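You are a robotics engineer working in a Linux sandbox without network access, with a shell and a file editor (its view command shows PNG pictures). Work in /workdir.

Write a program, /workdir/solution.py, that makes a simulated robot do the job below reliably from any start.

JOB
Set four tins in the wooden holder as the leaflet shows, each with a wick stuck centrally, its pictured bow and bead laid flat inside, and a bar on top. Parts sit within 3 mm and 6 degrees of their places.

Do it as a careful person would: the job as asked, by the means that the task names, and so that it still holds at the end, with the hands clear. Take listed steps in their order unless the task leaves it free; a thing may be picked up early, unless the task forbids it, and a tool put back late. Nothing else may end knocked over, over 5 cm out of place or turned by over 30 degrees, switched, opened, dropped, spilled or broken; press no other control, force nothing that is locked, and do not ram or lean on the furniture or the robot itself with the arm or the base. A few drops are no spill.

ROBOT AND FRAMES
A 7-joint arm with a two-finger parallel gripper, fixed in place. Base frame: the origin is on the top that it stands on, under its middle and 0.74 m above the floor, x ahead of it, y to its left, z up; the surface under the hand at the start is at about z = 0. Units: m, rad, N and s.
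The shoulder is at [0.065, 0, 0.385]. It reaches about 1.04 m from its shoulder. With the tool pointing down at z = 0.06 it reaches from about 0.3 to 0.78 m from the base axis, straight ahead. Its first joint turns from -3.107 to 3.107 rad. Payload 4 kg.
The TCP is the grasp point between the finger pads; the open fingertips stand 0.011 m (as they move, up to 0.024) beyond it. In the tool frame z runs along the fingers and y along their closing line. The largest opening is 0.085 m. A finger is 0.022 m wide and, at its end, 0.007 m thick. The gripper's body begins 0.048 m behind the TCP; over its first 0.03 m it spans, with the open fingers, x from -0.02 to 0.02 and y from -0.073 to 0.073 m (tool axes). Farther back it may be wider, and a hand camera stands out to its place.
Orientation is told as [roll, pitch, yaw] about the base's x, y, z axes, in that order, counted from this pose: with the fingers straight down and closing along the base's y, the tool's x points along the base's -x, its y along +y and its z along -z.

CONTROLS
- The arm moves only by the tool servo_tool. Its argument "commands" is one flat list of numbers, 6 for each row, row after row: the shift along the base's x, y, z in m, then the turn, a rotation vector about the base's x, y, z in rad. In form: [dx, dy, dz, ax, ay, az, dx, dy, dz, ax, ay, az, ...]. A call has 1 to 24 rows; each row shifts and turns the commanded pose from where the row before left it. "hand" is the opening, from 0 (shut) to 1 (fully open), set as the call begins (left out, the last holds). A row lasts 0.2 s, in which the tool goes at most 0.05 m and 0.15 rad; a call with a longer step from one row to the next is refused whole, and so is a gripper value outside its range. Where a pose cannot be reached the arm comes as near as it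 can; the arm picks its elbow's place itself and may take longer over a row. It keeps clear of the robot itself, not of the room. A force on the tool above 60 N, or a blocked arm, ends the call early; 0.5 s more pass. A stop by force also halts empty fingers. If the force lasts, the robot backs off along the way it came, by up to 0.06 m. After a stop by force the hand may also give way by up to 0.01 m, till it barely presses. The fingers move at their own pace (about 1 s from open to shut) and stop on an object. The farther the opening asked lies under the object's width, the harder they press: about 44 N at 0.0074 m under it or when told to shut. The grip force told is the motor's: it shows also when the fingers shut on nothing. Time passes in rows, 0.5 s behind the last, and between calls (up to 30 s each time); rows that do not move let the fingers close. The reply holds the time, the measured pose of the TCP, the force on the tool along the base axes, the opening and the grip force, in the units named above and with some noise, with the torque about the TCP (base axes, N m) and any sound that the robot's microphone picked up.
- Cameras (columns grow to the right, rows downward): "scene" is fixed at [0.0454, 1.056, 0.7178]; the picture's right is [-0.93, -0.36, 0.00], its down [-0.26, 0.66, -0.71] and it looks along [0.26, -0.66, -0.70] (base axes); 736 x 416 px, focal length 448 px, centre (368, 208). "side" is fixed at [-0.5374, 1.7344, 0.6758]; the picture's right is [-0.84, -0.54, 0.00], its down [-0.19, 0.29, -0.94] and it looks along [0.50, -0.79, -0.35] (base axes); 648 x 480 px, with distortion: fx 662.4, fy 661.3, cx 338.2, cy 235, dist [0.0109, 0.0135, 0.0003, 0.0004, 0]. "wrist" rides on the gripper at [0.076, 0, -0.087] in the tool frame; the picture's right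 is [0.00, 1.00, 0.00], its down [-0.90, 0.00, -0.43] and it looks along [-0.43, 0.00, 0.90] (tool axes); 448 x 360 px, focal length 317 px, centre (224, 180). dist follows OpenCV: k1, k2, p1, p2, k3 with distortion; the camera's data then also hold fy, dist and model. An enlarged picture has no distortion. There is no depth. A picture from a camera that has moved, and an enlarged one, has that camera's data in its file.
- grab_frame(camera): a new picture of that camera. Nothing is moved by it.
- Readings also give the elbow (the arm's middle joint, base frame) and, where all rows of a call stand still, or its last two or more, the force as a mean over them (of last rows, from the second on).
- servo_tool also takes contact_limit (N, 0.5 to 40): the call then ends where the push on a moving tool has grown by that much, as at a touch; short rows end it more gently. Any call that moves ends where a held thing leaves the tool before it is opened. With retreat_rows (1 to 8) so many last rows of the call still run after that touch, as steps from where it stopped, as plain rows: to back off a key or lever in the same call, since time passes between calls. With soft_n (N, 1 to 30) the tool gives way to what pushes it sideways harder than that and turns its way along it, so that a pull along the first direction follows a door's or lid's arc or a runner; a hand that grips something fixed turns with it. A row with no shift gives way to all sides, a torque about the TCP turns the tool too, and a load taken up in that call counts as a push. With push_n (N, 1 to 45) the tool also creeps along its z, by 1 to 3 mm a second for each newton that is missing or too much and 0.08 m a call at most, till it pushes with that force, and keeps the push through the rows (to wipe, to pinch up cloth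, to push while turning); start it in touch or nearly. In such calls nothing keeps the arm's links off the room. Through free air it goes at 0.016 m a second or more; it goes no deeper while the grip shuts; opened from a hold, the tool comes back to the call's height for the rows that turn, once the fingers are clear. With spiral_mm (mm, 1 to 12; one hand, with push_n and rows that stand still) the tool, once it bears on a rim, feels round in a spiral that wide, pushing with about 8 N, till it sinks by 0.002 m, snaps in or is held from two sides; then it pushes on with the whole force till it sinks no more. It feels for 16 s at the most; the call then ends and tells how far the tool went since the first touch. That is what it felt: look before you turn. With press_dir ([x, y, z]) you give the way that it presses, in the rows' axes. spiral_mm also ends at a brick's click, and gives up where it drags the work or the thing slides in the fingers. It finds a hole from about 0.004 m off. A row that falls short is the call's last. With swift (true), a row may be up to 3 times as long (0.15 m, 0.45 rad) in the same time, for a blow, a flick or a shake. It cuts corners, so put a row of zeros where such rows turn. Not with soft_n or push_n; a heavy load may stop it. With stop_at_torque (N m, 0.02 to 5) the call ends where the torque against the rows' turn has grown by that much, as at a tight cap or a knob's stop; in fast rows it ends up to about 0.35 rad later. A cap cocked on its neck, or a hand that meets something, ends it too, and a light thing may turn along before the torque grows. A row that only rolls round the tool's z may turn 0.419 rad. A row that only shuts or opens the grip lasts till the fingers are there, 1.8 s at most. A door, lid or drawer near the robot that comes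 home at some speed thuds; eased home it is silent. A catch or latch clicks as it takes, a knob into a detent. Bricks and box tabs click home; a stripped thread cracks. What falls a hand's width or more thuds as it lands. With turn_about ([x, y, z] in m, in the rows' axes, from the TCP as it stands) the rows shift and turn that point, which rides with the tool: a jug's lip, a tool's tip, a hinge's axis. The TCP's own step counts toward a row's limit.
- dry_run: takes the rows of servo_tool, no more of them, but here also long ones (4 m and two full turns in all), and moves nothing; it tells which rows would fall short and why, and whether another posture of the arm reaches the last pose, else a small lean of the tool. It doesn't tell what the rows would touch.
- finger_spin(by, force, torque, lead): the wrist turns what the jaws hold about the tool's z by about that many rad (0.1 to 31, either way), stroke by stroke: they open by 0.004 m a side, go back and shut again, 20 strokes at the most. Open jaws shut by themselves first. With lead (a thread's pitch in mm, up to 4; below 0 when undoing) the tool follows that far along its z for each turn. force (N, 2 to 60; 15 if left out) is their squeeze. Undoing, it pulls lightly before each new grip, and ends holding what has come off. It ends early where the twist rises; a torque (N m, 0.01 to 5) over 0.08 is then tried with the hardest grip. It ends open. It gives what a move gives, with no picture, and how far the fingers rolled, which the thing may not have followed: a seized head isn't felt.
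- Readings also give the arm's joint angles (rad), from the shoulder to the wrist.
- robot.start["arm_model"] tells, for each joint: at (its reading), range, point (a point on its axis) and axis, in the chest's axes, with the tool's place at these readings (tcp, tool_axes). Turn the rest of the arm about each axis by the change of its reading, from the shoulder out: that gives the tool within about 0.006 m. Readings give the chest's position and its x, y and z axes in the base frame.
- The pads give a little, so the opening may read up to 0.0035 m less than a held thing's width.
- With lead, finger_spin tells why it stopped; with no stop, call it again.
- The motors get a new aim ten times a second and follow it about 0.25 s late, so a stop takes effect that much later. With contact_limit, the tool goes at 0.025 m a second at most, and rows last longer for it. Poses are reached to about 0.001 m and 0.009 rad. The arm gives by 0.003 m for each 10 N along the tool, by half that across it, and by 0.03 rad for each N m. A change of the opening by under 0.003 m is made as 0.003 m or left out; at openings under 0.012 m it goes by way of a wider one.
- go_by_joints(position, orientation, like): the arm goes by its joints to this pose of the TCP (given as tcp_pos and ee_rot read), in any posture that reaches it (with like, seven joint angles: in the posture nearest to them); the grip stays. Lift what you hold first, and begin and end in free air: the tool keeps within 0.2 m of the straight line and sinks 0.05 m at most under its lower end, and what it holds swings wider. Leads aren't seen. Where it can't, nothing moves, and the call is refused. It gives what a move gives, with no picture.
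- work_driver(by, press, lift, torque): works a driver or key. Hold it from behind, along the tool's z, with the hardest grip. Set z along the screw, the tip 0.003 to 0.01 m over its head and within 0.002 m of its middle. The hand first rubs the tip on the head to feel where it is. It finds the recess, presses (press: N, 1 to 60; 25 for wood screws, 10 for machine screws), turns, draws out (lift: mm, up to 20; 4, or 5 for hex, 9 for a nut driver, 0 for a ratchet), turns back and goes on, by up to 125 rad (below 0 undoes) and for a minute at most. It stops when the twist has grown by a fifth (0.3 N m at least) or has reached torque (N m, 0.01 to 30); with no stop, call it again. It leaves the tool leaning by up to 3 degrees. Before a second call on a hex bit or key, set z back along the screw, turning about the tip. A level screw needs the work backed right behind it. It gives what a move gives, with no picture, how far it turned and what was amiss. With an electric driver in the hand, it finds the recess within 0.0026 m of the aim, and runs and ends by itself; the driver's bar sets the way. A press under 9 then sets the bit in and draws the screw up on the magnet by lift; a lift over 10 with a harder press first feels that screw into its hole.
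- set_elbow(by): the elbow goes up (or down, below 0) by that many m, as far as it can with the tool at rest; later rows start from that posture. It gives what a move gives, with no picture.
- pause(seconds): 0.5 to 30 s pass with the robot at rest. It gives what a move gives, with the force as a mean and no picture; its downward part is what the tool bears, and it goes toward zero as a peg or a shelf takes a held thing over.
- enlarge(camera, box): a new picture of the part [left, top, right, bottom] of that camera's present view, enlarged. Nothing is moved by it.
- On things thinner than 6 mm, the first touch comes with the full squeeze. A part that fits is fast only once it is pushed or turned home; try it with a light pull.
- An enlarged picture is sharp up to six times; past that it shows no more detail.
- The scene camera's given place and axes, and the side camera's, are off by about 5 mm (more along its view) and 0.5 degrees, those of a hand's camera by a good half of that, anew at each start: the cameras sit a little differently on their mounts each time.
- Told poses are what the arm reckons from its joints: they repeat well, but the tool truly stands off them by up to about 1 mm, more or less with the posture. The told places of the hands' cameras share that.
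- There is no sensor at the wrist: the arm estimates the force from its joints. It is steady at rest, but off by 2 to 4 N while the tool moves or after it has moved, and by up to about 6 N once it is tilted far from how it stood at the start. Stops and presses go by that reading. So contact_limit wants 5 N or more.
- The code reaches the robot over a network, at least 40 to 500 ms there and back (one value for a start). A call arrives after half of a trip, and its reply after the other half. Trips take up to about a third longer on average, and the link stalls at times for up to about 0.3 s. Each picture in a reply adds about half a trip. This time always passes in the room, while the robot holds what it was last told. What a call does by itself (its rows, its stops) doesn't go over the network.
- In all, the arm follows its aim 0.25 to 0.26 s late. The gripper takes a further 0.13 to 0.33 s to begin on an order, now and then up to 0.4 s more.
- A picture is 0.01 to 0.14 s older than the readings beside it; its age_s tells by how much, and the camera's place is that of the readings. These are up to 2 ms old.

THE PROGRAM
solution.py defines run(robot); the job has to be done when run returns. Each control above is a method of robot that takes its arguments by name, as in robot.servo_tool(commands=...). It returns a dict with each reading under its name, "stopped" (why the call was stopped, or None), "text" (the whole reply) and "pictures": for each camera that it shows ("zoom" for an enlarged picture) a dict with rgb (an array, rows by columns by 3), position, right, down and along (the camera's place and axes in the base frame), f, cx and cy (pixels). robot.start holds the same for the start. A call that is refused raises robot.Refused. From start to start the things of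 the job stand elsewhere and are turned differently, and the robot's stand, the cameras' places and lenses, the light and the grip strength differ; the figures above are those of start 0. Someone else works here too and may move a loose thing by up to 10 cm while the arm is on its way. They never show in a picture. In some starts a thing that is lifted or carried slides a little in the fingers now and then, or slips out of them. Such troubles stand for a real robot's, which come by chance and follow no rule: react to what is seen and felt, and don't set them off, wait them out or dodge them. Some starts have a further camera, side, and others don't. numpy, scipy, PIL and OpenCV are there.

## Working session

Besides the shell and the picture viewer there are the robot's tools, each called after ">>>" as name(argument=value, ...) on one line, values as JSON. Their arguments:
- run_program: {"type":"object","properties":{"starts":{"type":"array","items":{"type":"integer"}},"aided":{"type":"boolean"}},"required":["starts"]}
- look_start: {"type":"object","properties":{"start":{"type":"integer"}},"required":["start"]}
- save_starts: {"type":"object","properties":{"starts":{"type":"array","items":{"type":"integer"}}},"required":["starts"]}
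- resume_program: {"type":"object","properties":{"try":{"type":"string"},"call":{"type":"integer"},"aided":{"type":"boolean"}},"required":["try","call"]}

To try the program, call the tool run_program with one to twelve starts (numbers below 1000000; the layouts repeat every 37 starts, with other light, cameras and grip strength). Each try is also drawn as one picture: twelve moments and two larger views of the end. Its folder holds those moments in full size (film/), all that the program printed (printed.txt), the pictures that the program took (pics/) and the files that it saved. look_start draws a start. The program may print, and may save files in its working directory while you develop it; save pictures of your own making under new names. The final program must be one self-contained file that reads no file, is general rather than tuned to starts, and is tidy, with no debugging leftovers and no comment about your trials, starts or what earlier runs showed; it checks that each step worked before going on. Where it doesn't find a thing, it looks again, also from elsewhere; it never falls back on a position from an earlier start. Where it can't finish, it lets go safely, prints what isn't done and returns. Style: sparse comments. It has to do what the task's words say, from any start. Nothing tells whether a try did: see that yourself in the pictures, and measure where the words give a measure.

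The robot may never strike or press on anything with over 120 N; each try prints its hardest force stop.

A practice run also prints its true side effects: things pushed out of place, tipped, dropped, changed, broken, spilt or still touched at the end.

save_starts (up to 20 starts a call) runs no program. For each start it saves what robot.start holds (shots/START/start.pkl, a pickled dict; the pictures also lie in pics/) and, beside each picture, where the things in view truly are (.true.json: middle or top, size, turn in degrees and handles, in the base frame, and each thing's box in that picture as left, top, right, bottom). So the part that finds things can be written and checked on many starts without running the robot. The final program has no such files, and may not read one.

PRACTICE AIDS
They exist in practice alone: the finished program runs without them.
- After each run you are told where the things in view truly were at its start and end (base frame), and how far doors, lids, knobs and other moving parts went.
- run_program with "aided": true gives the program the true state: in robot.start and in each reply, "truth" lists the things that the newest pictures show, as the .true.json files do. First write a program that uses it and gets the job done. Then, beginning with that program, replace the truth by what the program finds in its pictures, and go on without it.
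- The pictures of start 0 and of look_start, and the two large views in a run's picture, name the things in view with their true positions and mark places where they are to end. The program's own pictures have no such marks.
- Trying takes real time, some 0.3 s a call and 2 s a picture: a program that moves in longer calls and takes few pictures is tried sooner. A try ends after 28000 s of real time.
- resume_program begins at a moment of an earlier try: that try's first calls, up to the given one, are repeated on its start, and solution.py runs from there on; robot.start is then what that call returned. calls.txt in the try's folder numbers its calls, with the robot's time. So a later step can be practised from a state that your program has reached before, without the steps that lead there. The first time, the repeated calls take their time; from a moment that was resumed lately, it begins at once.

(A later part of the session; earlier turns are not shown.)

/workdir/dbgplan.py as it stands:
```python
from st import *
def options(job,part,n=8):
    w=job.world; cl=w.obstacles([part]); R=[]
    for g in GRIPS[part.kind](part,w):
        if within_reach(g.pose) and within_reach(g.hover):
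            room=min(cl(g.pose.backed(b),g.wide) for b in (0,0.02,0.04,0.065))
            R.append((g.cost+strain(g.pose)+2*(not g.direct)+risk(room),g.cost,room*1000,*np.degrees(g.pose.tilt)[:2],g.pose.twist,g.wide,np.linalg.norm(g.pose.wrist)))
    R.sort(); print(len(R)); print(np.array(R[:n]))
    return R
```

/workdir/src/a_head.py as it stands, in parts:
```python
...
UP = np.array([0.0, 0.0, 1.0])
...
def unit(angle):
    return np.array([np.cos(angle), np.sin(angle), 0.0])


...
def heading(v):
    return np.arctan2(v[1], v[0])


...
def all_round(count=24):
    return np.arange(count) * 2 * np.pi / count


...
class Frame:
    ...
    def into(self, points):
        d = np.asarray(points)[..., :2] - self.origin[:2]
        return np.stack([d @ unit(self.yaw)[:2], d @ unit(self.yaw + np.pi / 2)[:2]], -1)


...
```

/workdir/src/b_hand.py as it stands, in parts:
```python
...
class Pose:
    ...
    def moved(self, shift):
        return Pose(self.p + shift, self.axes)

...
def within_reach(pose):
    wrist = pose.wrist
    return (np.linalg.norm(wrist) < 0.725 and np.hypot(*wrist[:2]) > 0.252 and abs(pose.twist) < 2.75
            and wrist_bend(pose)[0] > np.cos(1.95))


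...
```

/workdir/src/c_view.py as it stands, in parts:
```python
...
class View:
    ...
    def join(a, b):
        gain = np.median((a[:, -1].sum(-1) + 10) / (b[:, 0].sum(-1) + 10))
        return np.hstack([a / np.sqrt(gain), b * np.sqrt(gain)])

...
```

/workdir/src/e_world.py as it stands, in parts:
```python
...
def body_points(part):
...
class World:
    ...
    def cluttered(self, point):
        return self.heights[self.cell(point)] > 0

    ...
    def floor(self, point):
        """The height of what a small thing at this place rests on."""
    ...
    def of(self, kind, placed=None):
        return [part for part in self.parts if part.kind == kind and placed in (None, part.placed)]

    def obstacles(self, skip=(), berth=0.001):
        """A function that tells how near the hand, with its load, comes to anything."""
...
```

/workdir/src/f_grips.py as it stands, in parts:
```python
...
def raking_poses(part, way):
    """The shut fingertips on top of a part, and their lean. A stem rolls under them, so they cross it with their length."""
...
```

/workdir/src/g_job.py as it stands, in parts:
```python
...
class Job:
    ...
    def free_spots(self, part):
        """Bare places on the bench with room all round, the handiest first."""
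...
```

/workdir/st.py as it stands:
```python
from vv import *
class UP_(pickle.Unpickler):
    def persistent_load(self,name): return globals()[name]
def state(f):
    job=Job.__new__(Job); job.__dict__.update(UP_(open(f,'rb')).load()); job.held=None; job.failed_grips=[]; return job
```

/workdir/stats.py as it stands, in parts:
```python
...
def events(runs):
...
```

```bash
cd /workdir; cat cl; grep -n '!!' runs/095_start4/log.txt | head -3; python - <<'E'
from stats import *
for r,t,k,acts,a,b in events(['095']):
    if acts or 0:
        print(r[-7:],t,k,' '.join(acts),'|',*[f"{n}({v[0]:.1f},{v[1]:.1f}"+(f",{v[2]:.0f}°" if n=='bow' else '')+f" m{v[3]:.2f}"+(f" t{v[4]:.0f}" if v[4]>0 else '')+')' for n,v in b.items() if n in('tin','wick','bow','bead')])
E
```

```text
#!/bin/bash
# cl RUN START FROM TO [width]
F='s/ 0.0 m/ m/g; s/ s[01]\.[0-9]*//g; s/INSPECT/I/; s/: the arm was stopped: stopped//; s/; the commanded.*//; s/ direct True rights False//; s/ rights False//; s/ q \[.*//; s/ lean \[ *-*0\. *-*0\. *-*0\.\]//'
awk -v a=$3 -v b=$4 '/^[0-9]+s/{t=$1+0} t>=a && t<=b' runs/$1_start$2/log.txt | grep -vE "^[0-9]+s +(${SKIP:-glide|feel|look #|STOP|took})" | tr -s ' ' | sed "$F" | cut -c1-${5:-200}
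47:!! tin 2: the grip on a tin failed
235:!! bow 2: the arm was stopped: stopped in row 3: the held thing left the tool; the commanded pose is now the measured one
348:!! bar 4: the arm was stopped: stopped in row 2: the held thing left the tool; the commanded pose is now the measured one
_start1 273s 0 tin | tin(-0.0,-0.5 m0.17)
_start1 308s 1 tin | tin(0.0,-0.6 m0.19)
_start1 346s 2 tin | tin(0.3,-0.5 m0.19)
_start1 390s 3 tin | tin(-0.3,-0.5 m0.20)
_start1 517s 0 wick LF | tin(0.5,0.2 m0.18) wick(-1.7,0.4 m0.73)
_start1 567s 0 press_again LT | tin(0.2,-0.1 m0.07) wick(-2.0,0.2 m0.74)
_start1 680s 1 wick LF | tin(0.4,0.2 m0.14) wick(-1.9,1.2 m0.81)
_start1 750s 1 press_again LT | tin(-0.1,-0.5 m0.17) wick(-1.9,-0.4 m0.64)
_start1 872s 2 wick wick LT | tin(0.5,0.1 m0.18) wick(-1.1,1.3 m0.66)
_start1 929s 2 centre | tin(-0.1,-0.2 m0.08) wick(-1.7,0.9 m0.67)
_start1 1186s 3 wick wick wick wick wick !! | tin(-0.4,-0.5 m0.20)
_start1 1262s 3 wick LT | tin(-0.4,-0.1 m0.15) wick(-0.8,-0.2 m0.29)
_start1 1324s 3 withdraw wick LT | tin(-0.1,0.6 m0.19) wick(-2.0,1.3 m0.79)
_start1 1353s 3 centre | tin(0.1,-0.7 m0.22) wick(-1.8,0.1 m0.67)
_start1 1398s 0 bow | tin(-0.4,-0.3 m0.15) wick(-2.6,0.0 m0.86) bow(10.5,-0.5,1° m0.68)
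_start1 1446s 1 bow | tin(0.1,-0.5 m0.16) wick(-1.8,-0.5 m0.62) bow(10.9,-1.1,-0° m0.88 t5)
_start1 1528s 2 bow bow | tin(0.1,-0.7 m0.22) wick(-1.6,0.5 m0.69) bow(10.5,-0.6,0° m0.93 t6)
_start1 1567s 3 bow | tin(0.1,-0.6 m0.20) wick(-1.8,0.2 m0.70) bow(12.4,-0.5,0° m1.11)
_start1 1600s 3 drag | tin(-0.4,-0.5 m0.20) wick(-2.4,0.3 m0.79) bow(10.7,-1.1,1° m0.76)
_start1 1628s 3 press_again | tin(-0.2,-0.6 m0.21) wick(-2.1,0.1 m0.71) bow(11.0,-1.1,1° m0.80)
_start1 1729s 0 bead examined stood bead | tin(-0.3,-0.3 m0.15) wick(-2.5,-0.0 m0.84) bow(10.6,-0.6,1° m0.68) bead(-14.5,-0.7 m0.68)
_start1 2436s 1 bead !! park !! park !! park !! withdraw park dislodge | tin(-0.5,-0.2 m0.17)
_start1 2638s 1 tip_out park withdraw | tin(-0.2,0.3 m0.11)
_start1 2711s 1 wick LF | tin(0.1,0.4 m0.14) wick(-1.5,0.9 m0.58)
_start1 2768s 1 press_again LT | tin(-0.1,0.1 m0.03) wick(-1.6,0.6 m0.58)
_start1 2907s 0 !! | tin(-0.3,-0.3 m0.15) wick(-2.5,-0.0 m0.85) bow(10.6,-0.6,1° m0.88) bead(-14.5,-0.7 m0.67)
_start1 3065s 0 !! | tin(-0.3,-0.3 m0.15) wick(-2.5,-0.1 m0.84) bow(10.6,-0.6,1° m0.68) bead(-14.5,-0.8 m0.67)
start14 186s 0 tin | tin(0.8,0.2 m0.27)
start14 215s 1 tin | tin(0.3,0.4 m0.18)
start14 248s 2 tin | tin(0.4,0.1 m0.14)
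start14 279s 3 tin | tin(0.1,-0.0 m0.05)
start14 339s 0 wick LT | tin(0.7,-0.4 m0.27) wick(-1.3,0.1 m0.71)
start14 430s 1 wick LF | tin(-0.2,0.0 m0.06) wick(-1.6,0.1 m0.53)
start14 470s 1 press_again LF withdraw | tin(-0.1,0.1 m0.05)
start14 553s 1 wick LF | tin(-0.2,0.2 m0.10) wick(-2.1,0.6 m0.73)
start14 593s 1 press_again LF withdraw | tin(-0.1,0.3 m0.10)
start14 651s 1 wick LT | tin(-0.2,0.2 m0.10) wick(-2.1,0.8 m0.75)
start14 727s 2 wick LF | tin(0.1,0.5 m0.15) wick(-1.3,0.7 m0.50)
start14 776s 2 press_again LT | tin(0.7,0.0 m0.22) wick(-0.8,0.4 m0.50)
start14 802s 2 centre | tin(-0.2,-0.4 m0.15) wick(-1.7,0.0 m0.55)
start14 846s 3 wick LT | tin(0.5,0.4 m0.20) wick(-1.2,0.5 m0.56)
start14 883s 0 bow | tin(0.7,-0.6 m0.30) wick(-2.0,-0.2 m0.91) bow(11.3,-0.7,1° m0.81)
start14 916s 1 bow | tin(0.5,0.3 m0.20) wick(-1.7,0.8 m0.75) bow(10.5,0.9,-1° m0.93 t6)
start14 950s 2 bow | tin(0.2,-0.3 m0.12) wick(-1.1,0.1 m0.47) bow(10.7,-0.3,-0° m0.95 t6)
start14 982s 3 bow | tin(0.5,0.4 m0.22) wick(-1.4,0.7 m0.66) bow(11.2,0.8,0° m0.88)
start14 1015s 0 bead | tin(0.7,-0.6 m0.31) wick(-1.8,-0.2 m0.85) bow(11.4,-0.1,1° m0.80) bead(-14.3,-0.8 m0.81)
start14 1060s 1 bead | tin(0.3,0.1 m0.10) wick(-2.0,0.5 m0.77) bow(11.3,0.6,-1° m0.80) bead(-14.0,0.6 m0.59)
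start14 1095s 2 bead | tin(-0.1,0.2 m0.08) wick(-1.4,0.7 m0.51) bow(10.7,0.6,-2° m0.96 t6) bead(-13.7,-0.2 m0.39)
start14 1139s 3 bead | tin(0.6,0.4 m0.25) wick(-0.8,0.2 m0.49) bow(12.8,0.5,0° m1.23) bead(-13.6,0.9 m0.57)
start14 1174s 3 withdraw park | tin(0.5,0.4 m0.20) wick(-0.9,0.1 m0.47) bow(12.6,0.5,0° m1.18)
start14 1221s 3 centre | tin(-0.1,0.1 m0.05) wick(-0.9,-0.1 m0.32) bow(12.6,0.3,0° m1.22)
start14 1246s 3 drag | tin(-0.1,-0.1 m0.03) wick(-1.9,-0.2 m0.63) bow(11.3,-0.0,0° m0.81)
start14 1267s 3 press_again | tin(-0.2,-0.1 m0.08) wick(-2.0,-0.2 m0.69) bow(11.2,-0.1,0° m0.81)
start14 1325s 3 examined stood bead | tin(-0.1,-0.1 m0.06) wick(-2.1,-0.3 m0.69) bow(11.4,-0.0,0° m0.84) bead(-13.8,0.0 m0.39)
start14 1366s 0 bar | tin(0.8,-0.6 m0.33) wick(-1.7,-0.1 m0.85) bow(11.6,-0.1,1° m0.85) bead(-14.4,-0.8 m0.87)
start14 1446s 1 bar bar | tin(0.5,-0.2 m0.17) wick(-1.8,0.3 m0.77) bow(11.6,0.4,-1° m0.86) bead(-13.7,0.5 m0.58)
start14 1503s 2 bar bar | tin(-0.0,0.2 m0.06) wick(-1.3,0.6 m0.49) bow(10.8,0.5,-2° m0.97 t6) bead(-13.7,-0.2 m0.37)
start14 1788s 3 dislodge rake examined dislodge rake examined bar bar | tin(-0.1,-0.3 m0.09) wick(-2.0,-0.4 m0.69) bow(11.4,-0.1,0° m0.84) bead(-13.7,-0.1 m0.38)
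start16 270s 0 tin | tin(-0.2,0.3 m0.12)
start16 320s 1 tin | tin(-0.3,0.6 m0.23)
start16 368s 2 tin | tin(-0.4,0.5 m0.23)
start16 407s 3 tin | tin(-0.4,0.1 m0.14)
start16 478s 0 wick LT | tin(-0.5,0.7 m0.29) wick(-2.3,0.6 m0.79)
start16 542s 1 wick LT | tin(0.7,0.7 m0.34) wick(-1.3,0.7 m0.66)
start16 612s 1 centre | tin(0.2,-0.2 m0.10) wick(-1.6,-0.3 m0.60)
start16 674s 2 wick LT | tin(-0.3,0.7 m0.24) wick(-1.8,0.9 m0.66)
start16 774s 3 wick wick LT | tin(-0.0,0.5 m0.17) wick(-1.7,0.8 m0.62)
start16 833s 0 bow | tin(-0.1,0.3 m0.12) wick(-2.2,0.4 m0.75) bow(10.2,0.5,1° m0.91 t6)
start16 880s 1 bow | tin(0.4,-0.3 m0.15) wick(-1.7,-0.5 m0.71) bow(11.2,-0.1,1° m0.88 t5)
start16 969s 2 bow bow | tin(0.8,0.8 m0.38) wick(-1.0,0.8 m0.60) bow(10.8,1.3,-0° m0.96 t6)
start16 1057s 3 bow bow | tin(0.6,0.5 m0.25) wick(-1.5,0.7 m0.68) bow(10.6,1.5,0° m0.93)
start16 1172s 0 bead examined stood bead | tin(-0.0,0.2 m0.08) wick(-2.2,0.1 m0.73) bow(10.3,0.4,0° m0.90 t6) bead(-14.3,1.3 m0.71)
start16 1280s 1 bead examined stood bead | tin(0.7,-0.4 m0.25) wick(-1.6,-0.8 m0.76) bow(12.1,-0.8,0° m1.04) bead(-13.2,1.2 m0.67)
start16 1319s 1 withdraw park | tin(-0.3,0.8 m0.27) wick(-2.4,0.5 m0.81) bow(11.3,0.3,0° m0.87)
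start16 1437s 1 examined roll examined stood bead | tin(-0.1,0.9 m0.29) wick(-2.3,0.6 m0.78) bow(11.9,0.7,-1° m0.98) bead(-15.4,5.6 minf t38)
start16 1484s 1 withdraw park | tin(-0.3,0.7 m0.24) wick(-2.4,0.7 m0.83) bow(12.5,1.1,2° m1.24)
start16 1518s 1 drag | tin(-0.6,0.2 m0.21) wick(-2.6,-0.1 m0.86) bow(10.8,-0.1,-1° m0.83)
start16 1549s 1 press_again | tin(-0.7,0.2 m0.23) wick(-2.6,-0.0 m0.87) bow(10.8,-0.1,-1° m0.84)
start16 1608s 1 centre | tin(0.2,-0.1 m0.09) wick(-2.7,-0.2 m0.97) bow(10.6,-0.3,-2° m0.61)
start16 1638s 1 press_again | tin(0.7,0.7 m0.31) wick(-2.2,0.6 m0.96) bow(11.0,0.4,-2° m0.72)
start16 1754s 1 examined roll examined stood bead | tin(0.9,0.7 m0.38) wick(-2.3,0.9 m1.06) bow(11.2,0.5,-2° m0.76) bead(-13.7,1.3 m0.70)
start16 1803s 2 bead | tin(0.5,0.1 m0.16) wick(-1.4,0.1 m0.63) bow(10.7,0.7,2° m0.96 t6) bead(-13.2,1.6 m0.61)
start16 1935s 3 bead examined stood bead | tin(0.4,0.2 m0.15) wick(-1.6,0.5 m0.68) bow(11.8,1.4,1° m1.04) bead(-14.3,1.1 m0.77)
start16 1981s 3 withdraw park | tin(-0.3,-0.1 m0.10) wick(-2.1,0.1 m0.71) bow(11.2,1.0,2° m0.91)
start16 2063s 3 examined stood bead | tin(-0.2,-0.1 m0.07) wick(-2.0,0.3 m0.67) bow(11.2,1.0,2° m0.90) bead(-13.8,1.6 m0.65)
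start16 2117s 0 bar | tin(-0.4,0.3 m0.15) wick(-2.5,0.2 m0.84) bow(10.1,0.5,0° m0.89 t6) bead(-14.5,1.4 m0.79)
start16 2181s 1 bar | tin(0.7,0.6 m0.31) wick(-2.5,0.8 m1.06) bow(11.1,0.4,-2° m0.74) bead(-13.7,1.3 m0.64)
start16 2236s 2 bar | tin(0.2,0.1 m0.07) wick(-1.7,0.1 m0.63) bow(10.6,0.8,2° m0.95 t6) bead(-13.2,1.6 m0.58)
start16 2285s 3 bar | tin(-0.5,-0.1 m0.18) wick(-2.3,0.2 m0.78) bow(11.0,1.0,2° m0.92) bead(-13.8,1.6 m0.66)
start18 205s 0 tin | tin(-0.7,-0.7 m0.33)
start18 235s 1 tin | tin(-0.7,-0.2 m0.23)
start18 270s 2 tin | tin(-0.5,-0.3 m0.19)
start18 303s 3 tin | tin(-0.7,-0.5 m0.28)
start18 410s 0 wick LF | tin(-0.3,0.8 m0.30) wick(-2.3,1.4 m0.89)
start18 452s 0 press_again LT | tin(0.5,-0.1 m0.18) wick(-1.5,0.3 m0.69)
start18 504s 1 wick LT | tin(-0.3,-0.4 m0.17) wick(-2.0,-0.3 m0.68)
start18 692s 2 wick wick wick wick wick LF | tin(0.3,0.4 m0.15) wick(-1.5,0.6 m0.58)
start18 734s 2 press_again LT | tin(0.3,-0.2 m0.14) wick(-1.3,0.1 m0.57)
start18 872s 3 wick wick wick wick wick LT | tin(-0.6,-0.3 m0.24) wick(-2.1,0.1 m0.71)
start18 909s 0 bow | tin(0.7,-0.5 m0.26) wick(-1.4,0.0 m0.70) bow(11.8,-0.4,-0° m0.92)
start18 945s 1 bow | tin(0.3,-0.0 m0.10) wick(-1.5,-0.1 m0.59) bow(13.5,0.0,0° m1.46)
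start18 968s 1 drag | tin(0.0,-0.1 m0.04) wick(-1.8,-0.2 m0.61) bow(11.5,-0.7,0° m0.86)
start18 991s 1 press_again | tin(0.1,-0.2 m0.06) wick(-1.5,-0.0 m0.53) bow(11.7,-0.7,0° m0.93)
start18 1025s 2 bow | tin(0.2,-0.5 m0.16) wick(-1.6,-0.1 m0.60) bow(11.4,-0.9,0° m0.87)
start18 1058s 3 bow | tin(0.2,-0.9 m0.30) wick(-1.5,-0.5 m0.59) bow(10.9,-0.8,-2° m0.94)
start18 1110s 0 bead | tin(0.7,-0.5 m0.31) wick(-1.3,-0.1 m0.71) bow(12.0,-0.5,-0° m1.00) bead(-13.5,0.7 m0.68)
start18 1146s 1 bead | tin(0.0,-0.2 m0.06) wick(-1.5,-0.1 m0.52) bow(11.7,-0.7,0° m0.92) bead(-14.3,-0.2 m0.59)
start18 1184s 2 bead | tin(-0.5,-0.4 m0.21) wick(-2.3,-0.0 m0.78) bow(11.0,-0.9,1° m0.85) bead(-16.0,-4.1 minf t38)
start18 1216s 2 withdraw park | tin(-0.2,-0.2 m0.09) wick(-2.0,0.2 m0.66) bow(11.1,-1.5,-1° m0.89)
start18 1320s 2 examined roll examined stood bead | tin(-0.6,-0.2 m0.22) wick(-2.4,0.2 m0.79) bow(11.2,-1.8,-4° m1.08) bead(-16.4,-2.8 minf t38)
start18 1354s 2 withdraw park | tin(-0.4,-0.5 m0.21) wick(-2.2,-0.0 m0.73) bow(11.4,-2.6,-7° m1.20)
start18 1382s 2 drag | tin(-0.4,-0.4 m0.19) wick(-2.2,0.1 m0.74) bow(11.0,-0.6,-0° m0.81)
start18 1405s 2 press_again | tin(-0.3,-0.4 m0.16) wick(-2.0,0.1 m0.68) bow(11.1,-0.7,-1° m0.81)
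start18 1494s 2 examined roll examined stood bead | tin(0.1,-0.2 m0.08) wick(-1.6,0.2 m0.58) bow(11.6,-0.5,-0° m0.87) bead(-14.6,-0.7 m0.72)
start18 1531s 3 bead | tin(0.3,-0.8 m0.27) wick(-1.5,-0.3 m0.61) bow(11.1,-0.7,-2° m0.93) bead(-14.0,-0.5 m0.58)
start18 1579s 0 bar | tin(0.5,-0.5 m0.24) wick(-1.6,-0.1 m0.71) bow(11.8,-0.5,-0° m0.94) bead(-13.6,0.7 m0.66)
start18 1638s 1 bar bar | tin(-0.2,-0.2 m0.11) wick(-1.8,-0.1 m0.60) bow(11.5,-0.7,0° m0.92) bead(-14.3,-0.3 m0.57)
start18 1698s 2 bar bar | tin(0.2,-0.1 m0.07) wick(-1.5,0.4 m0.58) bow(11.7,-0.3,-1° m0.90) bead(-14.4,-0.6 m0.69)
start18 2114s 3 dislodge rake examined dislodge rake examined dislodge rake examined bar bar | tin(0.1,-0.7 m0.25) wick(-1.7,-0.3 m0.61) bow(10.8,-0.6,-1° m0.92) bead(-14.0,-0.4 m0.51)
_start4 226s 0 tin | tin(-0.6,-0.4 m0.23)
_start4 366s 1 tin !! tin | tin(-0.6,-0.2 m0.22)
_start4 396s 2 tin | tin(-0.5,-0.4 m0.22)
_start4 430s 3 tin | tin(-0.7,-0.2 m0.23)
_start4 483s 0 wick LT | tin(-0.7,0.1 m0.23) wick(-2.1,1.8 m0.92)
_start4 526s 1 wick LT | tin(-0.5,-0.2 m0.18) wick(-2.2,-0.1 m0.74)
_start4 604s 2 wick LT | tin(0.0,0.1 m0.02) wick(-1.3,1.0 m0.54)
_start4 727s 3 wick wick wick wick wick LT | tin(-0.6,-0.2 m0.21) wick(-2.5,-0.2 m0.82)
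_start4 753s 3 centre | tin(0.2,0.0 m0.06) wick(-1.7,0.1 m0.61)
_start4 793s 0 bow | tin(-0.4,0.1 m0.14) wick(-1.9,2.0 m0.92) bow(11.1,0.3,-1° m0.88)
_start4 828s 1 bow | tin(0.1,0.3 m0.09) wick(-2.0,0.2 m0.70) bow(10.8,1.0,2° m0.92 t5)
_start4 865s 2 bow | tin(0.1,-0.6 m0.20) wick(-1.6,0.6 m0.68) bow(10.7,-1.0,-1° m0.91 t5)
_start4 902s 3 bow | tin(0.3,-0.2 m0.12) wick(-1.5,-0.2 m0.61) bow(11.4,-0.4,0° m0.87)
_start4 943s 0 bead | tin(-0.5,-0.0 m0.15) wick(-1.9,1.9 m0.90) bow(11.0,0.2,-0° m0.88) bead(-14.2,0.1 m0.55)
_start4 982s 1 bead | tin(-0.5,0.1 m0.17) wick(-2.4,0.2 m0.80) bow(11.1,1.8,0° m1.03) bead(-16.2,2.7 minf t38)
_start4 1126s 1 withdraw park !! park | tin(-0.4,-0.3 m0.18) wick(-2.2,-0.3 m0.75) bow(11.1,-0.2,5° m0.85)
_start4 1146s 1 push | tin(-0.6,-0.3 m0.22) wick(-2.4,-0.2 m0.80) bow(10.9,-0.2,5° m0.85)
_start4 1171s 1 push | tin(-0.6,-0.3 m0.21) wick(-2.3,-0.3 m0.78) bow(10.9,-0.2,5° m0.84)
_start4 1194s 1 push | tin(-0.4,0.3 m0.16) wick(-2.2,0.3 m0.73) bow(11.1,0.3,5° m0.83)
_start4 1293s 1 examined roll examined stood bead | tin(0.3,0.1 m0.10) wick(-1.4,0.1 m0.58) bow(11.8,0.2,5° m0.93) bead(-14.8,0.8 m0.88)
_start4 1328s 2 bead | tin(0.2,-0.6 m0.19) wick(-1.5,0.6 m0.67) bow(11.1,-0.6,-1° m0.89 t5) bead(-13.3,-1.0 m0.41)
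_start4 1362s 3 bead | tin(-0.2,-0.5 m0.16) wick(-2.0,-0.5 m0.70) bow(11.1,-0.1,2° m0.77) bead(-16.1,-3.3 minf)
_start4 1396s 3 withdraw park | tin(-0.5,-0.4 m0.21) wick(-2.5,-0.3 m0.82) bow(10.6,-0.9,-1° m0.89)
_start4 1497s 3 examined roll examined stood bead | tin(-0.5,-0.3 m0.18) wick(-2.3,-0.3 m0.76) bow(10.7,-0.9,-1° m0.89) bead(-15.3,-0.9 m0.94)
_start4 1532s 0 bar | tin(-0.7,0.0 m0.22) wick(-2.1,2.0 m0.96) bow(10.8,0.3,-1° m0.88) bead(-14.2,0.1 m0.54)
_start4 1581s 1 bar | tin(0.1,0.0 m0.05) wick(-1.6,0.1 m0.58) bow(11.7,0.2,5° m0.90) bead(-14.5,0.7 m0.72)
_start4 1645s 2 bar bar | tin(0.0,-0.6 m0.19) wick(-1.6,0.6 m0.67) bow(11.0,-0.6,-1° m0.89 t5) bead(-13.2,-1.0 m0.39)
_start4 1747s 3 bar !! | tin(-0.5,-0.4 m0.21) wick(-2.4,-0.4 m0.79) bow(10.7,-1.0,-1° m0.89) bead(-15.3,-1.0 m0.95)
_start4 1862s 3 examined park !! | tin(-0.5,-0.3 m0.21) wick(-2.5,-0.2 m0.83) bow(10.6,-0.8,-1° m0.89) bead(-15.4,-0.8 m0.96)
_start4 1987s 3 examined park !! | tin(-0.5,-0.4 m0.20) wick(-2.4,-0.4 m0.80) bow(10.7,-0.9,-1° m0.88) bead(-15.3,-0.9 m0.94)
_start4 2096s 3 examined dislodge rake !! | tin(-0.4,-0.2 m0.15) wick(-2.3,-0.2 m0.77) bow(10.7,-0.7,-1° m0.89) bead(-15.2,-0.8 m0.91)
_start4 2191s 3 examined dislodge rake !! | tin(-0.5,-0.5 m0.24) wick(-2.4,-0.5 m0.83) bow(10.6,-1.1,-1° m0.89) bead(-15.3,-1.1 m0.97)
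_start4 2301s 3 examined dislodge rake !! | tin(-0.6,-0.4 m0.23) wick(-2.4,-0.4 m0.81) bow(10.6,-0.9,-1° m0.89) bead(-15.3,-0.9 m0.97)
_start4 2415s 3 examined dislodge rake !! | tin(-0.6,-0.5 m0.24) wick(-2.5,-0.4 m0.84) bow(10.6,-1.0,-1° m0.89) bead(-15.4,-1.0 m0.98)
_start4 2512s 3 examined dislodge rake !! | tin(-0.5,-0.4 m0.22) wick(-2.5,-0.4 m0.83) bow(10.6,-1.0,-1° m0.89) bead(-15.3,-1.0 m0.96)
_start7 207s 0 tin | tin(-0.3,-0.2 m0.13)
_start7 241s 1 tin | tin(-0.6,-0.5 m0.26)
_start7 269s 2 tin | tin(-0.3,0.4 m0.17)
_start7 462s 3 dislodge rake tin tin | tin(0.3,-0.3 m0.16)
_start7 514s 0 wick LT | tin(-0.4,-0.1 m0.13) wick(-2.4,-0.0 m0.80)
_start7 571s 1 wick LT | tin(-0.3,-0.4 m0.17) wick(-2.2,-0.9 m0.78)
_start7 610s 2 wick LT | tin(-0.5,0.5 m0.23) wick(-2.1,0.5 m0.74)
_start7 731s 3 dislodge rake !! | tin(0.5,-0.3 m0.20)
_start7 843s 3 dislodge rake !! | tin(0.3,-0.4 m0.17)
_start7 963s 3 dislodge rake !! | tin(0.5,-0.4 m0.22)
_start7 1082s 3 dislodge rake !! | tin(0.3,-0.4 m0.17)
_start7 1176s 3 dislodge rake !! | tin(0.3,-0.4 m0.17)
_start7 1293s 3 dislodge rake !! | tin(0.6,-0.4 m0.23)
_start7 1405s 3 dislodge rake !! | tin(0.4,-0.4 m0.18)
_start7 1537s 3 dislodge rake !! | tin(0.5,-0.4 m0.21)
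```

```bash
cd /workdir && SKIP='glide|feel|took|STOP' ./cl 095 16 1484 1640 220; echo; SKIP='glide|feel|took' ./cl 095 4 1645 2100 200
```

```text
1484s I #111 1 | tin [-0.28 0.67] m0.24 t0 | wick [-2.41 0.66] m0.83 t0 | bow [12.51 1.1 ] 2.0 m1.24 t0
1484s W drag 1 
1518s I #113 1 | tin [-0.6 0.18] m0.21 t0 | wick [-2.58 -0.06] m0.86 t0 | bow [10.85 -0.07] -0.9 m0.83 t0
1518s W press_again 1 
1549s I #115 1 | tin [-0.65 0.17] m0.23 t0 | wick [-2.61 -0.04] m0.87 t0 | bow [10.83 -0.09] -0.8 m0.84 t0
1549s W centre 1 
1565s look #116 tin [46.04 42.95 6. ] yaw 45.1 sc 0.98 d [ 0.7 -0.22] 0.0 TRUE [44.7 42.1 19. ] yaw 114 tilt 0
1569s look #117 tin [45.89 42.78 6. ] yaw 45.1 sc 0.98 d [ 0.54 -0.39] 0.0 TRUE [44.7 42.1 19. ] yaw 113 tilt 0
1584s look #118 tin [47.14 43.08 6. ] yaw 45.1 sc 0.98 d [ 1.8 -0.1] 0.0 TRUE [45.41 41.39 19. ] yaw 113 tilt 0
1598s look #119 tin [47.22 42.88 6. ] yaw 45.1 sc 0.98 d [ 1.88 -0.29] 0.0 TRUE [45.41 41.39 19. ] yaw 113 tilt 0
1608s I #121 1 | tin [ 0.24 -0.11] m0.09 t0 | wick [-2.66 -0.24] m0.97 t0 | bow [10.58 -0.34] -1.8 m0.61 t0
1608s W press_again 1 
1638s I #123 1 | tin [0.68 0.65] m0.31 t0 | wick [-2.21 0.6 ] m0.96 t0 | bow [11.04 0.42] -1.8 m0.72 t0

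1645s I #164 2 | tin [ 0.03 -0.58] m0.19 t0 | wick [-1.59 0.59] m0.67 | bow [10.96 -0.62] -0.6 m0.89 t5 | bead [-13.19 -1.01] m0.39 t0 | bar [-0.71 0.65] 0.2 m0.48 t0
1645s PLAN 3 bar [236.75 303.03 0. ] yaw 42.6 sc 0.75 cost 1.55 direct False lean [ 26. -28. 0.] twist -0.35 w 0.026
1651s look #165 bar [237.16 303.94 0. ] yaw 42.5 sc 0.90 d [0.41 0.91] -0.1 TRUE [237.72 304.37 6. ] yaw -47 tilt 0
1662s STOP stopped in row 2: the held thing left the tool
!! bar 4 in row 2: the held thing left the tool
1728s STOCK 961 
 bar [247.23 284.63 0. ] yaw 61.9 sc 0.78
1747s I #167 3 | tin [-0.46 -0.44] m0.21 t0 | wick [-2.35 -0.41] m0.79 t0 | bow [10.66 -0.98] -1.0 m0.89 | bead [-15.28 -0.98] m0.95
1764s W examined bar [246.29 284.12 4.56] yaw 60.5 sc 0.91 flat False [0.01 0.03 1. ] TRUE [248.74 286.38 6. ] yaw -28 tilt 180
1764s PLAN None bar [246.29 284.12 4.56] yaw 60.5 sc 0.91 cost 4.42 direct False lean [ 26. -30. 0.] twist -0.1 w 0.029
!! bar 4: the grip on a bar failed
1843s STOCK 1027 
 bar [252.1 282.52 0. ] yaw 61.9 sc 0.77
1862s I #172 3 | tin [-0.54 -0.32] m0.21 t0 | wick [-2.48 -0.25] m0.83 t0 | bow [10.56 -0.85] -0.9 m0.89 | bead [-15.36 -0.84] m0.96
1873s W examined bar [251.75 283.52 1.99] yaw 62.2 sc 0.89 flat False [-0.03 -0.05 1. ] TRUE [252.74 284.39 6. ] yaw -29 tilt 180
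1873s PLAN None bar [251.75 283.52 1.99] yaw 62.2 sc 0.89 cost 2.79 direct False rights True lean [ 23. -27. 0.] twist -0.05 w 0.029
!! bar 4: the grip on a bar failed
1968s STOCK 1104 
 bar [253.04 281.46 0. ] yaw 59.4 sc 0.84
1987s I #177 3 | tin [-0.45 -0.4 ] m0.20 t0 | wick [-2.38 -0.39] m0.80 t0 | bow [10.66 -0.93] -0.9 m0.88 | bead [-15.27 -0.95] m0.94
2000s W examined bar [253.89 282.77 0. ] yaw 59.5 sc 0.85 flat False [-0.01 -0.01 1. ] TRUE [254.75 283.39 6. ] yaw -31 tilt 180
2000s W dislodge bar [253.89 282.77 0. ] yaw 59.5 sc 0.85 
2000s W rake bar [253.89 282.77 0. ] yaw 59.5 sc 0.85 
!! bar 4: a bar is out of reach
2078s STOCK 1163 
 bar [253.58 282.07 0. ] yaw 59.5 sc 0.84
2096s I #182 3 | tin [-0.41 -0.2 ] m0.15 t0 | wick [-2.31 -0.16] m0.77 t0 | bow [10.7 -0.72] -0.9 m0.89 | bead [-15.22 -0.76] m0.91
```

```bash
cd /workdir && SKIP='glide|took|STOP|feel' ./cl 095 1 1729 2720 170 | grep -v "^ [a-z]* \[" | head -90
```

```text
1729s I #143 0 | tin [-0.3 -0.32] m0.15 t0 | wick [-2.53 -0.04] m0.84 | bow [10.59 -0.6 ] 0.7 m0.68 t0 | bead [-14.49 -0.73] m0.68 t0
1729s PLAN 1 bead [ -27.18 -199.35 4. ] yaw -81.5 sc 0.82 cost 0.0 twist 0.11 w 0.022
1736s look #144 bead [ -26.9 -198.58 4. ] yaw -81.5 sc 0.93 d [0.28 0.77] 0.0 TRUE [ -26.19 -198.65 11. ] yaw -0 tilt 0
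1753s look #145 tin [46.07 43.07 6. ] yaw -0.0 sc 0.98 d [-0.02 0.54] 0.0 TRUE [46.98 43.3 19. ] yaw -80 tilt 0
1753s look #146 bead [33.2 42.71 71.33] yaw -138.3 sc 0.91 d [ 0.02 -0.11] 0.0 TRUE [33.98 42.31 79. ] yaw -56 tilt 1
!! bead 2 in row 2: the held thing left the tool
1882s STOCK 965 
1882s PLAN None bead [50.34 28.09 8. ] yaw -52.9 sc 0.83 cost 0.0 direct False lean [ 4. 1. -0.] twist 0.78 w 0.0172
1908s look #147 bead [50.25 28.51 8. ] yaw -52.9 sc 0.57 d [-0.09 0.42] 0.0 TRUE [50.97 28.3 15. ] yaw -139 tilt 142
!! bow 2: the bead slipped out
2036s STOCK 1042 
2036s PLAN None bead [49.28 28.29 8. ] yaw -61.4 sc 0.80 cost 0.3 direct False lean [ 4. 1. -0.] twist -2.42 w 0.0172
2066s look #148 bead [49.94 28.34 8. ] yaw -61.4 sc 0.75 d [0.66 0.06] 0.0 TRUE [49.97 28.3 15. ] yaw -144 tilt 142
!! bow 2 in row 3: the held thing left the tool
2108s UNFLIP [0.302, -0.028, 0.332, 2.157, -0.005, 1.087, -0.23]
2157s UNFLIP [1.349, 0.438, -0.963, 2.016, 0.803, 1.241, -2.459]
2199s STOCK 1121 
2199s PLAN None bead [48.41 27.83 8. ] yaw 175.9 sc 0.81 cost 0.0 direct False lean [ 4. 1. -0.] twist 0.65 w 0.0172
2224s look #149 bead [48.38 28.24 8. ] yaw 175.9 sc 0.84 d [-0.03 0.41] 0.0 TRUE [48.97 28.3 15. ] yaw -148 tilt 142
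2249s parked
!! bow 2: the wick is not in its place
2255s W withdraw 1 ('wick', 'bow', 'bead', 'bar')
2375s STOCK 1201 
2375s PLAN None wick [41.98 45.39 8. ] yaw -0.0 ax [-0. 0.01 1. ] sc 0.92 cost 0.0 twist -0.07 w 0.018
2404s look #152 wick [41.93 45.51 7.99] yaw -0.0 ax [0. 0. 1.] sc 0.95 d [-0.06 0.12] 0.0 TRUE [42.98 46.3 35. ] yaw 113 tilt 0
2430s parked
2430s W dislodge bow [55.63 44.17 8. ] yaw 3.0 sc 0.72 
2436s I #154 1 LITTER | tin [-0.46 -0.21] m0.17 t0
2436s W tip_out 1 
2436s PLAN None tin [45.54 42.79 6. ] yaw -0.0 sc 1.00 cost 0.0 direct False lean [-38. 0. 0.] twist 0.33 w 0.072
2460s W withdraw 1 ('tin', 'wick', 'bow', 'bead', 'bar')
2612s STOCK 1314 
2638s I #156 1 | tin [-0.22 0.27] m0.11 t0
2638s PLAN 1 wick [-180.98 20.36 0. ] yaw -0.0 ax [ 0.01 -0. 1. ] sc 0.97 cost 0.0 twist -0.01 w 0.018
2646s look #157 wick [-180.84 20.82 0.01] yaw -0.0 ax [-0. 0.01 1. ] sc 0.97 d [0.14 0.46] 0.0 TRUE [-180.04 20.46 27. ] yaw 147 tilt 0
2660s look #158 tin [45.69 43.49 6. ] yaw -0.0 sc 1.00 d [-0.1 0.22] 0.0 TRUE [46.98 43.3 19. ] yaw -80 tilt 0
2660s look #159 wick [42.79 43.26 42.12] yaw -0.0 ax [-0. 0.01 1. ] sc 0.96 d [-0.29 0.1 ] 0.0 TRUE [43.98 43.3 69. ] yaw 154 tilt 0
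2670s look #160 tin [46.12 44.4 6. ] yaw -0.0 sc 1.00 d [0.43 0.91] 0.0 TRUE [46.98 44.3 19. ] yaw -80 tilt 0
2670s look #161 wick [44.42 43.58 8. ] yaw -0.0 ax [-0. 0.01 1. ] sc 0.86 d [-0.26 0.21] 0.0 TRUE [44.98 43.3 35. ] yaw 155 tilt 1
2678s look #162 tin [46.17 44.33 6. ] yaw -0.0 sc 1.00 d [ 0.06 -0.07] 0.0 TRUE [46.98 44.3 19. ] yaw -80 tilt 0
2678s look #163 wick [44.45 43.71 8. ] yaw -0.0 ax [-0. 0.01 1. ] sc 0.85 d [-0.43 -0.26] 0.0 TRUE [44.98 43.3 35. ] yaw 155 tilt 1
2688s lifts False
2688s look #165 tin [46.02 43.95 6. ] yaw -0.0 sc 1.00 d [-0.15 -0.38] 0.0 TRUE [46.98 44.3 19. ] yaw -80 tilt 0
2688s look #166 wick [44.15 42.33 17.02] yaw -0.0 ax [-0. 0.01 1. ] sc 0.95 d [-0.23 -1.23] 0.0 TRUE [44.98 43.3 44. ] yaw 155 tilt 1
2697s look #167 tin [46.09 44.05 6. ] yaw -0.0 sc 1.00 d [0.08 0.09] 0.0 TRUE [46.98 44.3 19. ] yaw -80 tilt 0
2697s look #168 wick [44.36 44.42 8. ] yaw -0.0 ax [-0. 0.01 1. ] sc 0.88 d [-0.32 -0.65] 0.0 TRUE [44.98 45.3 35. ] yaw 155 tilt 1
2711s I #170 1 | tin [0.09 0.41] m0.14 t0 | wick [-1.47 0.91] m0.58 t0
2711s W press_again 1 
```

```bash
cd /workdir && ls runs/095_start4/state_bar3* ; grep -n "dry run" runs/095_start4/log.txt | tail -3; python - <<'E'
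from dbgplan import *
import glob
f=sorted(glob.glob('runs/095_start4/state_bar3*'),key=lambda s:int(s.split('_')[-1][:-4]))[-1]
job=state(f); w=job.world
p=w.of('bar',placed=False)[0]; print(p.foot,p.flat,p.axis,w.wall,w.holder.into(p.foot), w.holder.into(w.leaflet.origin),np.degrees(w.leaflet.yaw-w.holder.yaw))
options(job,p)
p.flat=False;options(job,p)
pts=body_points(p)
print('clutter',sum(w.cluttered(q) for q in pts),len(pts))
aim=heading(job.free_spots(p)[0]-p.foot); print(np.degrees(aim),job.free_spots(p)[0])
cl=w.obstacles([p])
for way in aim+all_round(12):
    by=0.06*unit(way)
    bad=any(w.floor(q) > p.foot[2] + 0.002 or w.cluttered(q) for s in (0.5, 1) for q in pts[::4] + s * by)
    R=[(s,l) for s,l in raking_poses(p,way) if within_reach(s) and within_reach(s.moved(0.03*UP)) and within_reach(s.moved(by))]
    print(round(np.degrees(way)),bad,len(R),max([min(cl(s.moved(sh+0.004*UP),0.0) for sh in (0.03*UP,0*by,by/2,by)) for s,l in R],default=0))
E
```

```text
runs/095_start4/state_bar3_1299.pkl
runs/095_start4/state_bar3_1410.pkl
runs/095_start4/state_bar3_1526.pkl
runs/095_start4/state_bar3_1645.pkl
runs/095_start4/state_bar3_1753.pkl
runs/095_start4/state_bar3_1859.pkl
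runs/095_start4/state_bar3_1968.pkl
runs/095_start4/state_bar3_2077.pkl
runs/095_start4/state_bar3_2183.pkl
[0.54 0.73 0.  ] False [-0.02 -0.04  1.  ] 0.4116542403288893 [0.25 0.28] [0.21 0.  ] 1.5621004361740456
51
[[  7.79   4.42   0.59  26.1  -29.75  -0.09   0.03   0.72]
 [ 15.71   3.77  -4.44  26.1  -29.75  -0.09   0.03   0.72]
 [ 17.98   2.5   -7.98  19.45 -25.54  -0.08   0.03   0.72]
 [ 18.82   4.62  -6.63  31.06 -32.95  -0.11   0.03   0.7 ]
 [ 19.81   3.97  -8.18  31.06 -32.95  -0.11   0.03   0.69]
 [ 20.13   3.05  -9.58  26.1  -29.75  -0.09   0.03   0.7 ]
 [ 24.42   4.15 -12.77  19.45 -25.54  -0.08   0.03   0.69]
 [ 24.62   4.42 -12.44  26.1  -29.75  -0.1    0.03   0.65]]
51
[[  7.79   4.42   0.59  26.1  -29.75  -0.09   0.03   0.72]
 [ 15.71   3.77  -4.44  26.1  -29.75  -0.09   0.03   0.72]
 [ 17.98   2.5   -7.98  19.45 -25.54  -0.08   0.03   0.72]
 [ 18.82   4.62  -6.63  31.06 -32.95  -0.11   0.03   0.7 ]
 [ 19.81   3.97  -8.18  31.06 -32.95  -0.11   0.03   0.69]
 [ 20.13   3.05  -9.58  26.1  -29.75  -0.09   0.03   0.7 ]
 [ 24.42   4.15 -12.77  19.45 -25.54  -0.08   0.03   0.69]
 [ 24.62   4.42 -12.44  26.1  -29.75  -0.1    0.03   0.65]]
clutter 0 68
-106.88567101169365 [0.4  0.29 0.  ]
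-107 True 12 -0.010228380123731999
-77 True 12 -0.013597706057568514
-47 True 12 -0.022788924118377015
-17 False 8 -0.026737342014211112
13 False 3 -0.028641693779525336
43 False 2 -0.016465803019124262
73 False 2 -0.016465803019124262
103 False 3 -0.016465803019124262
133 False 8 -0.005845078778174399
163 False 12 -0.005845078778174399
193 False 12 -0.005845078778174399
223 False 12 -0.005845078778174399
```

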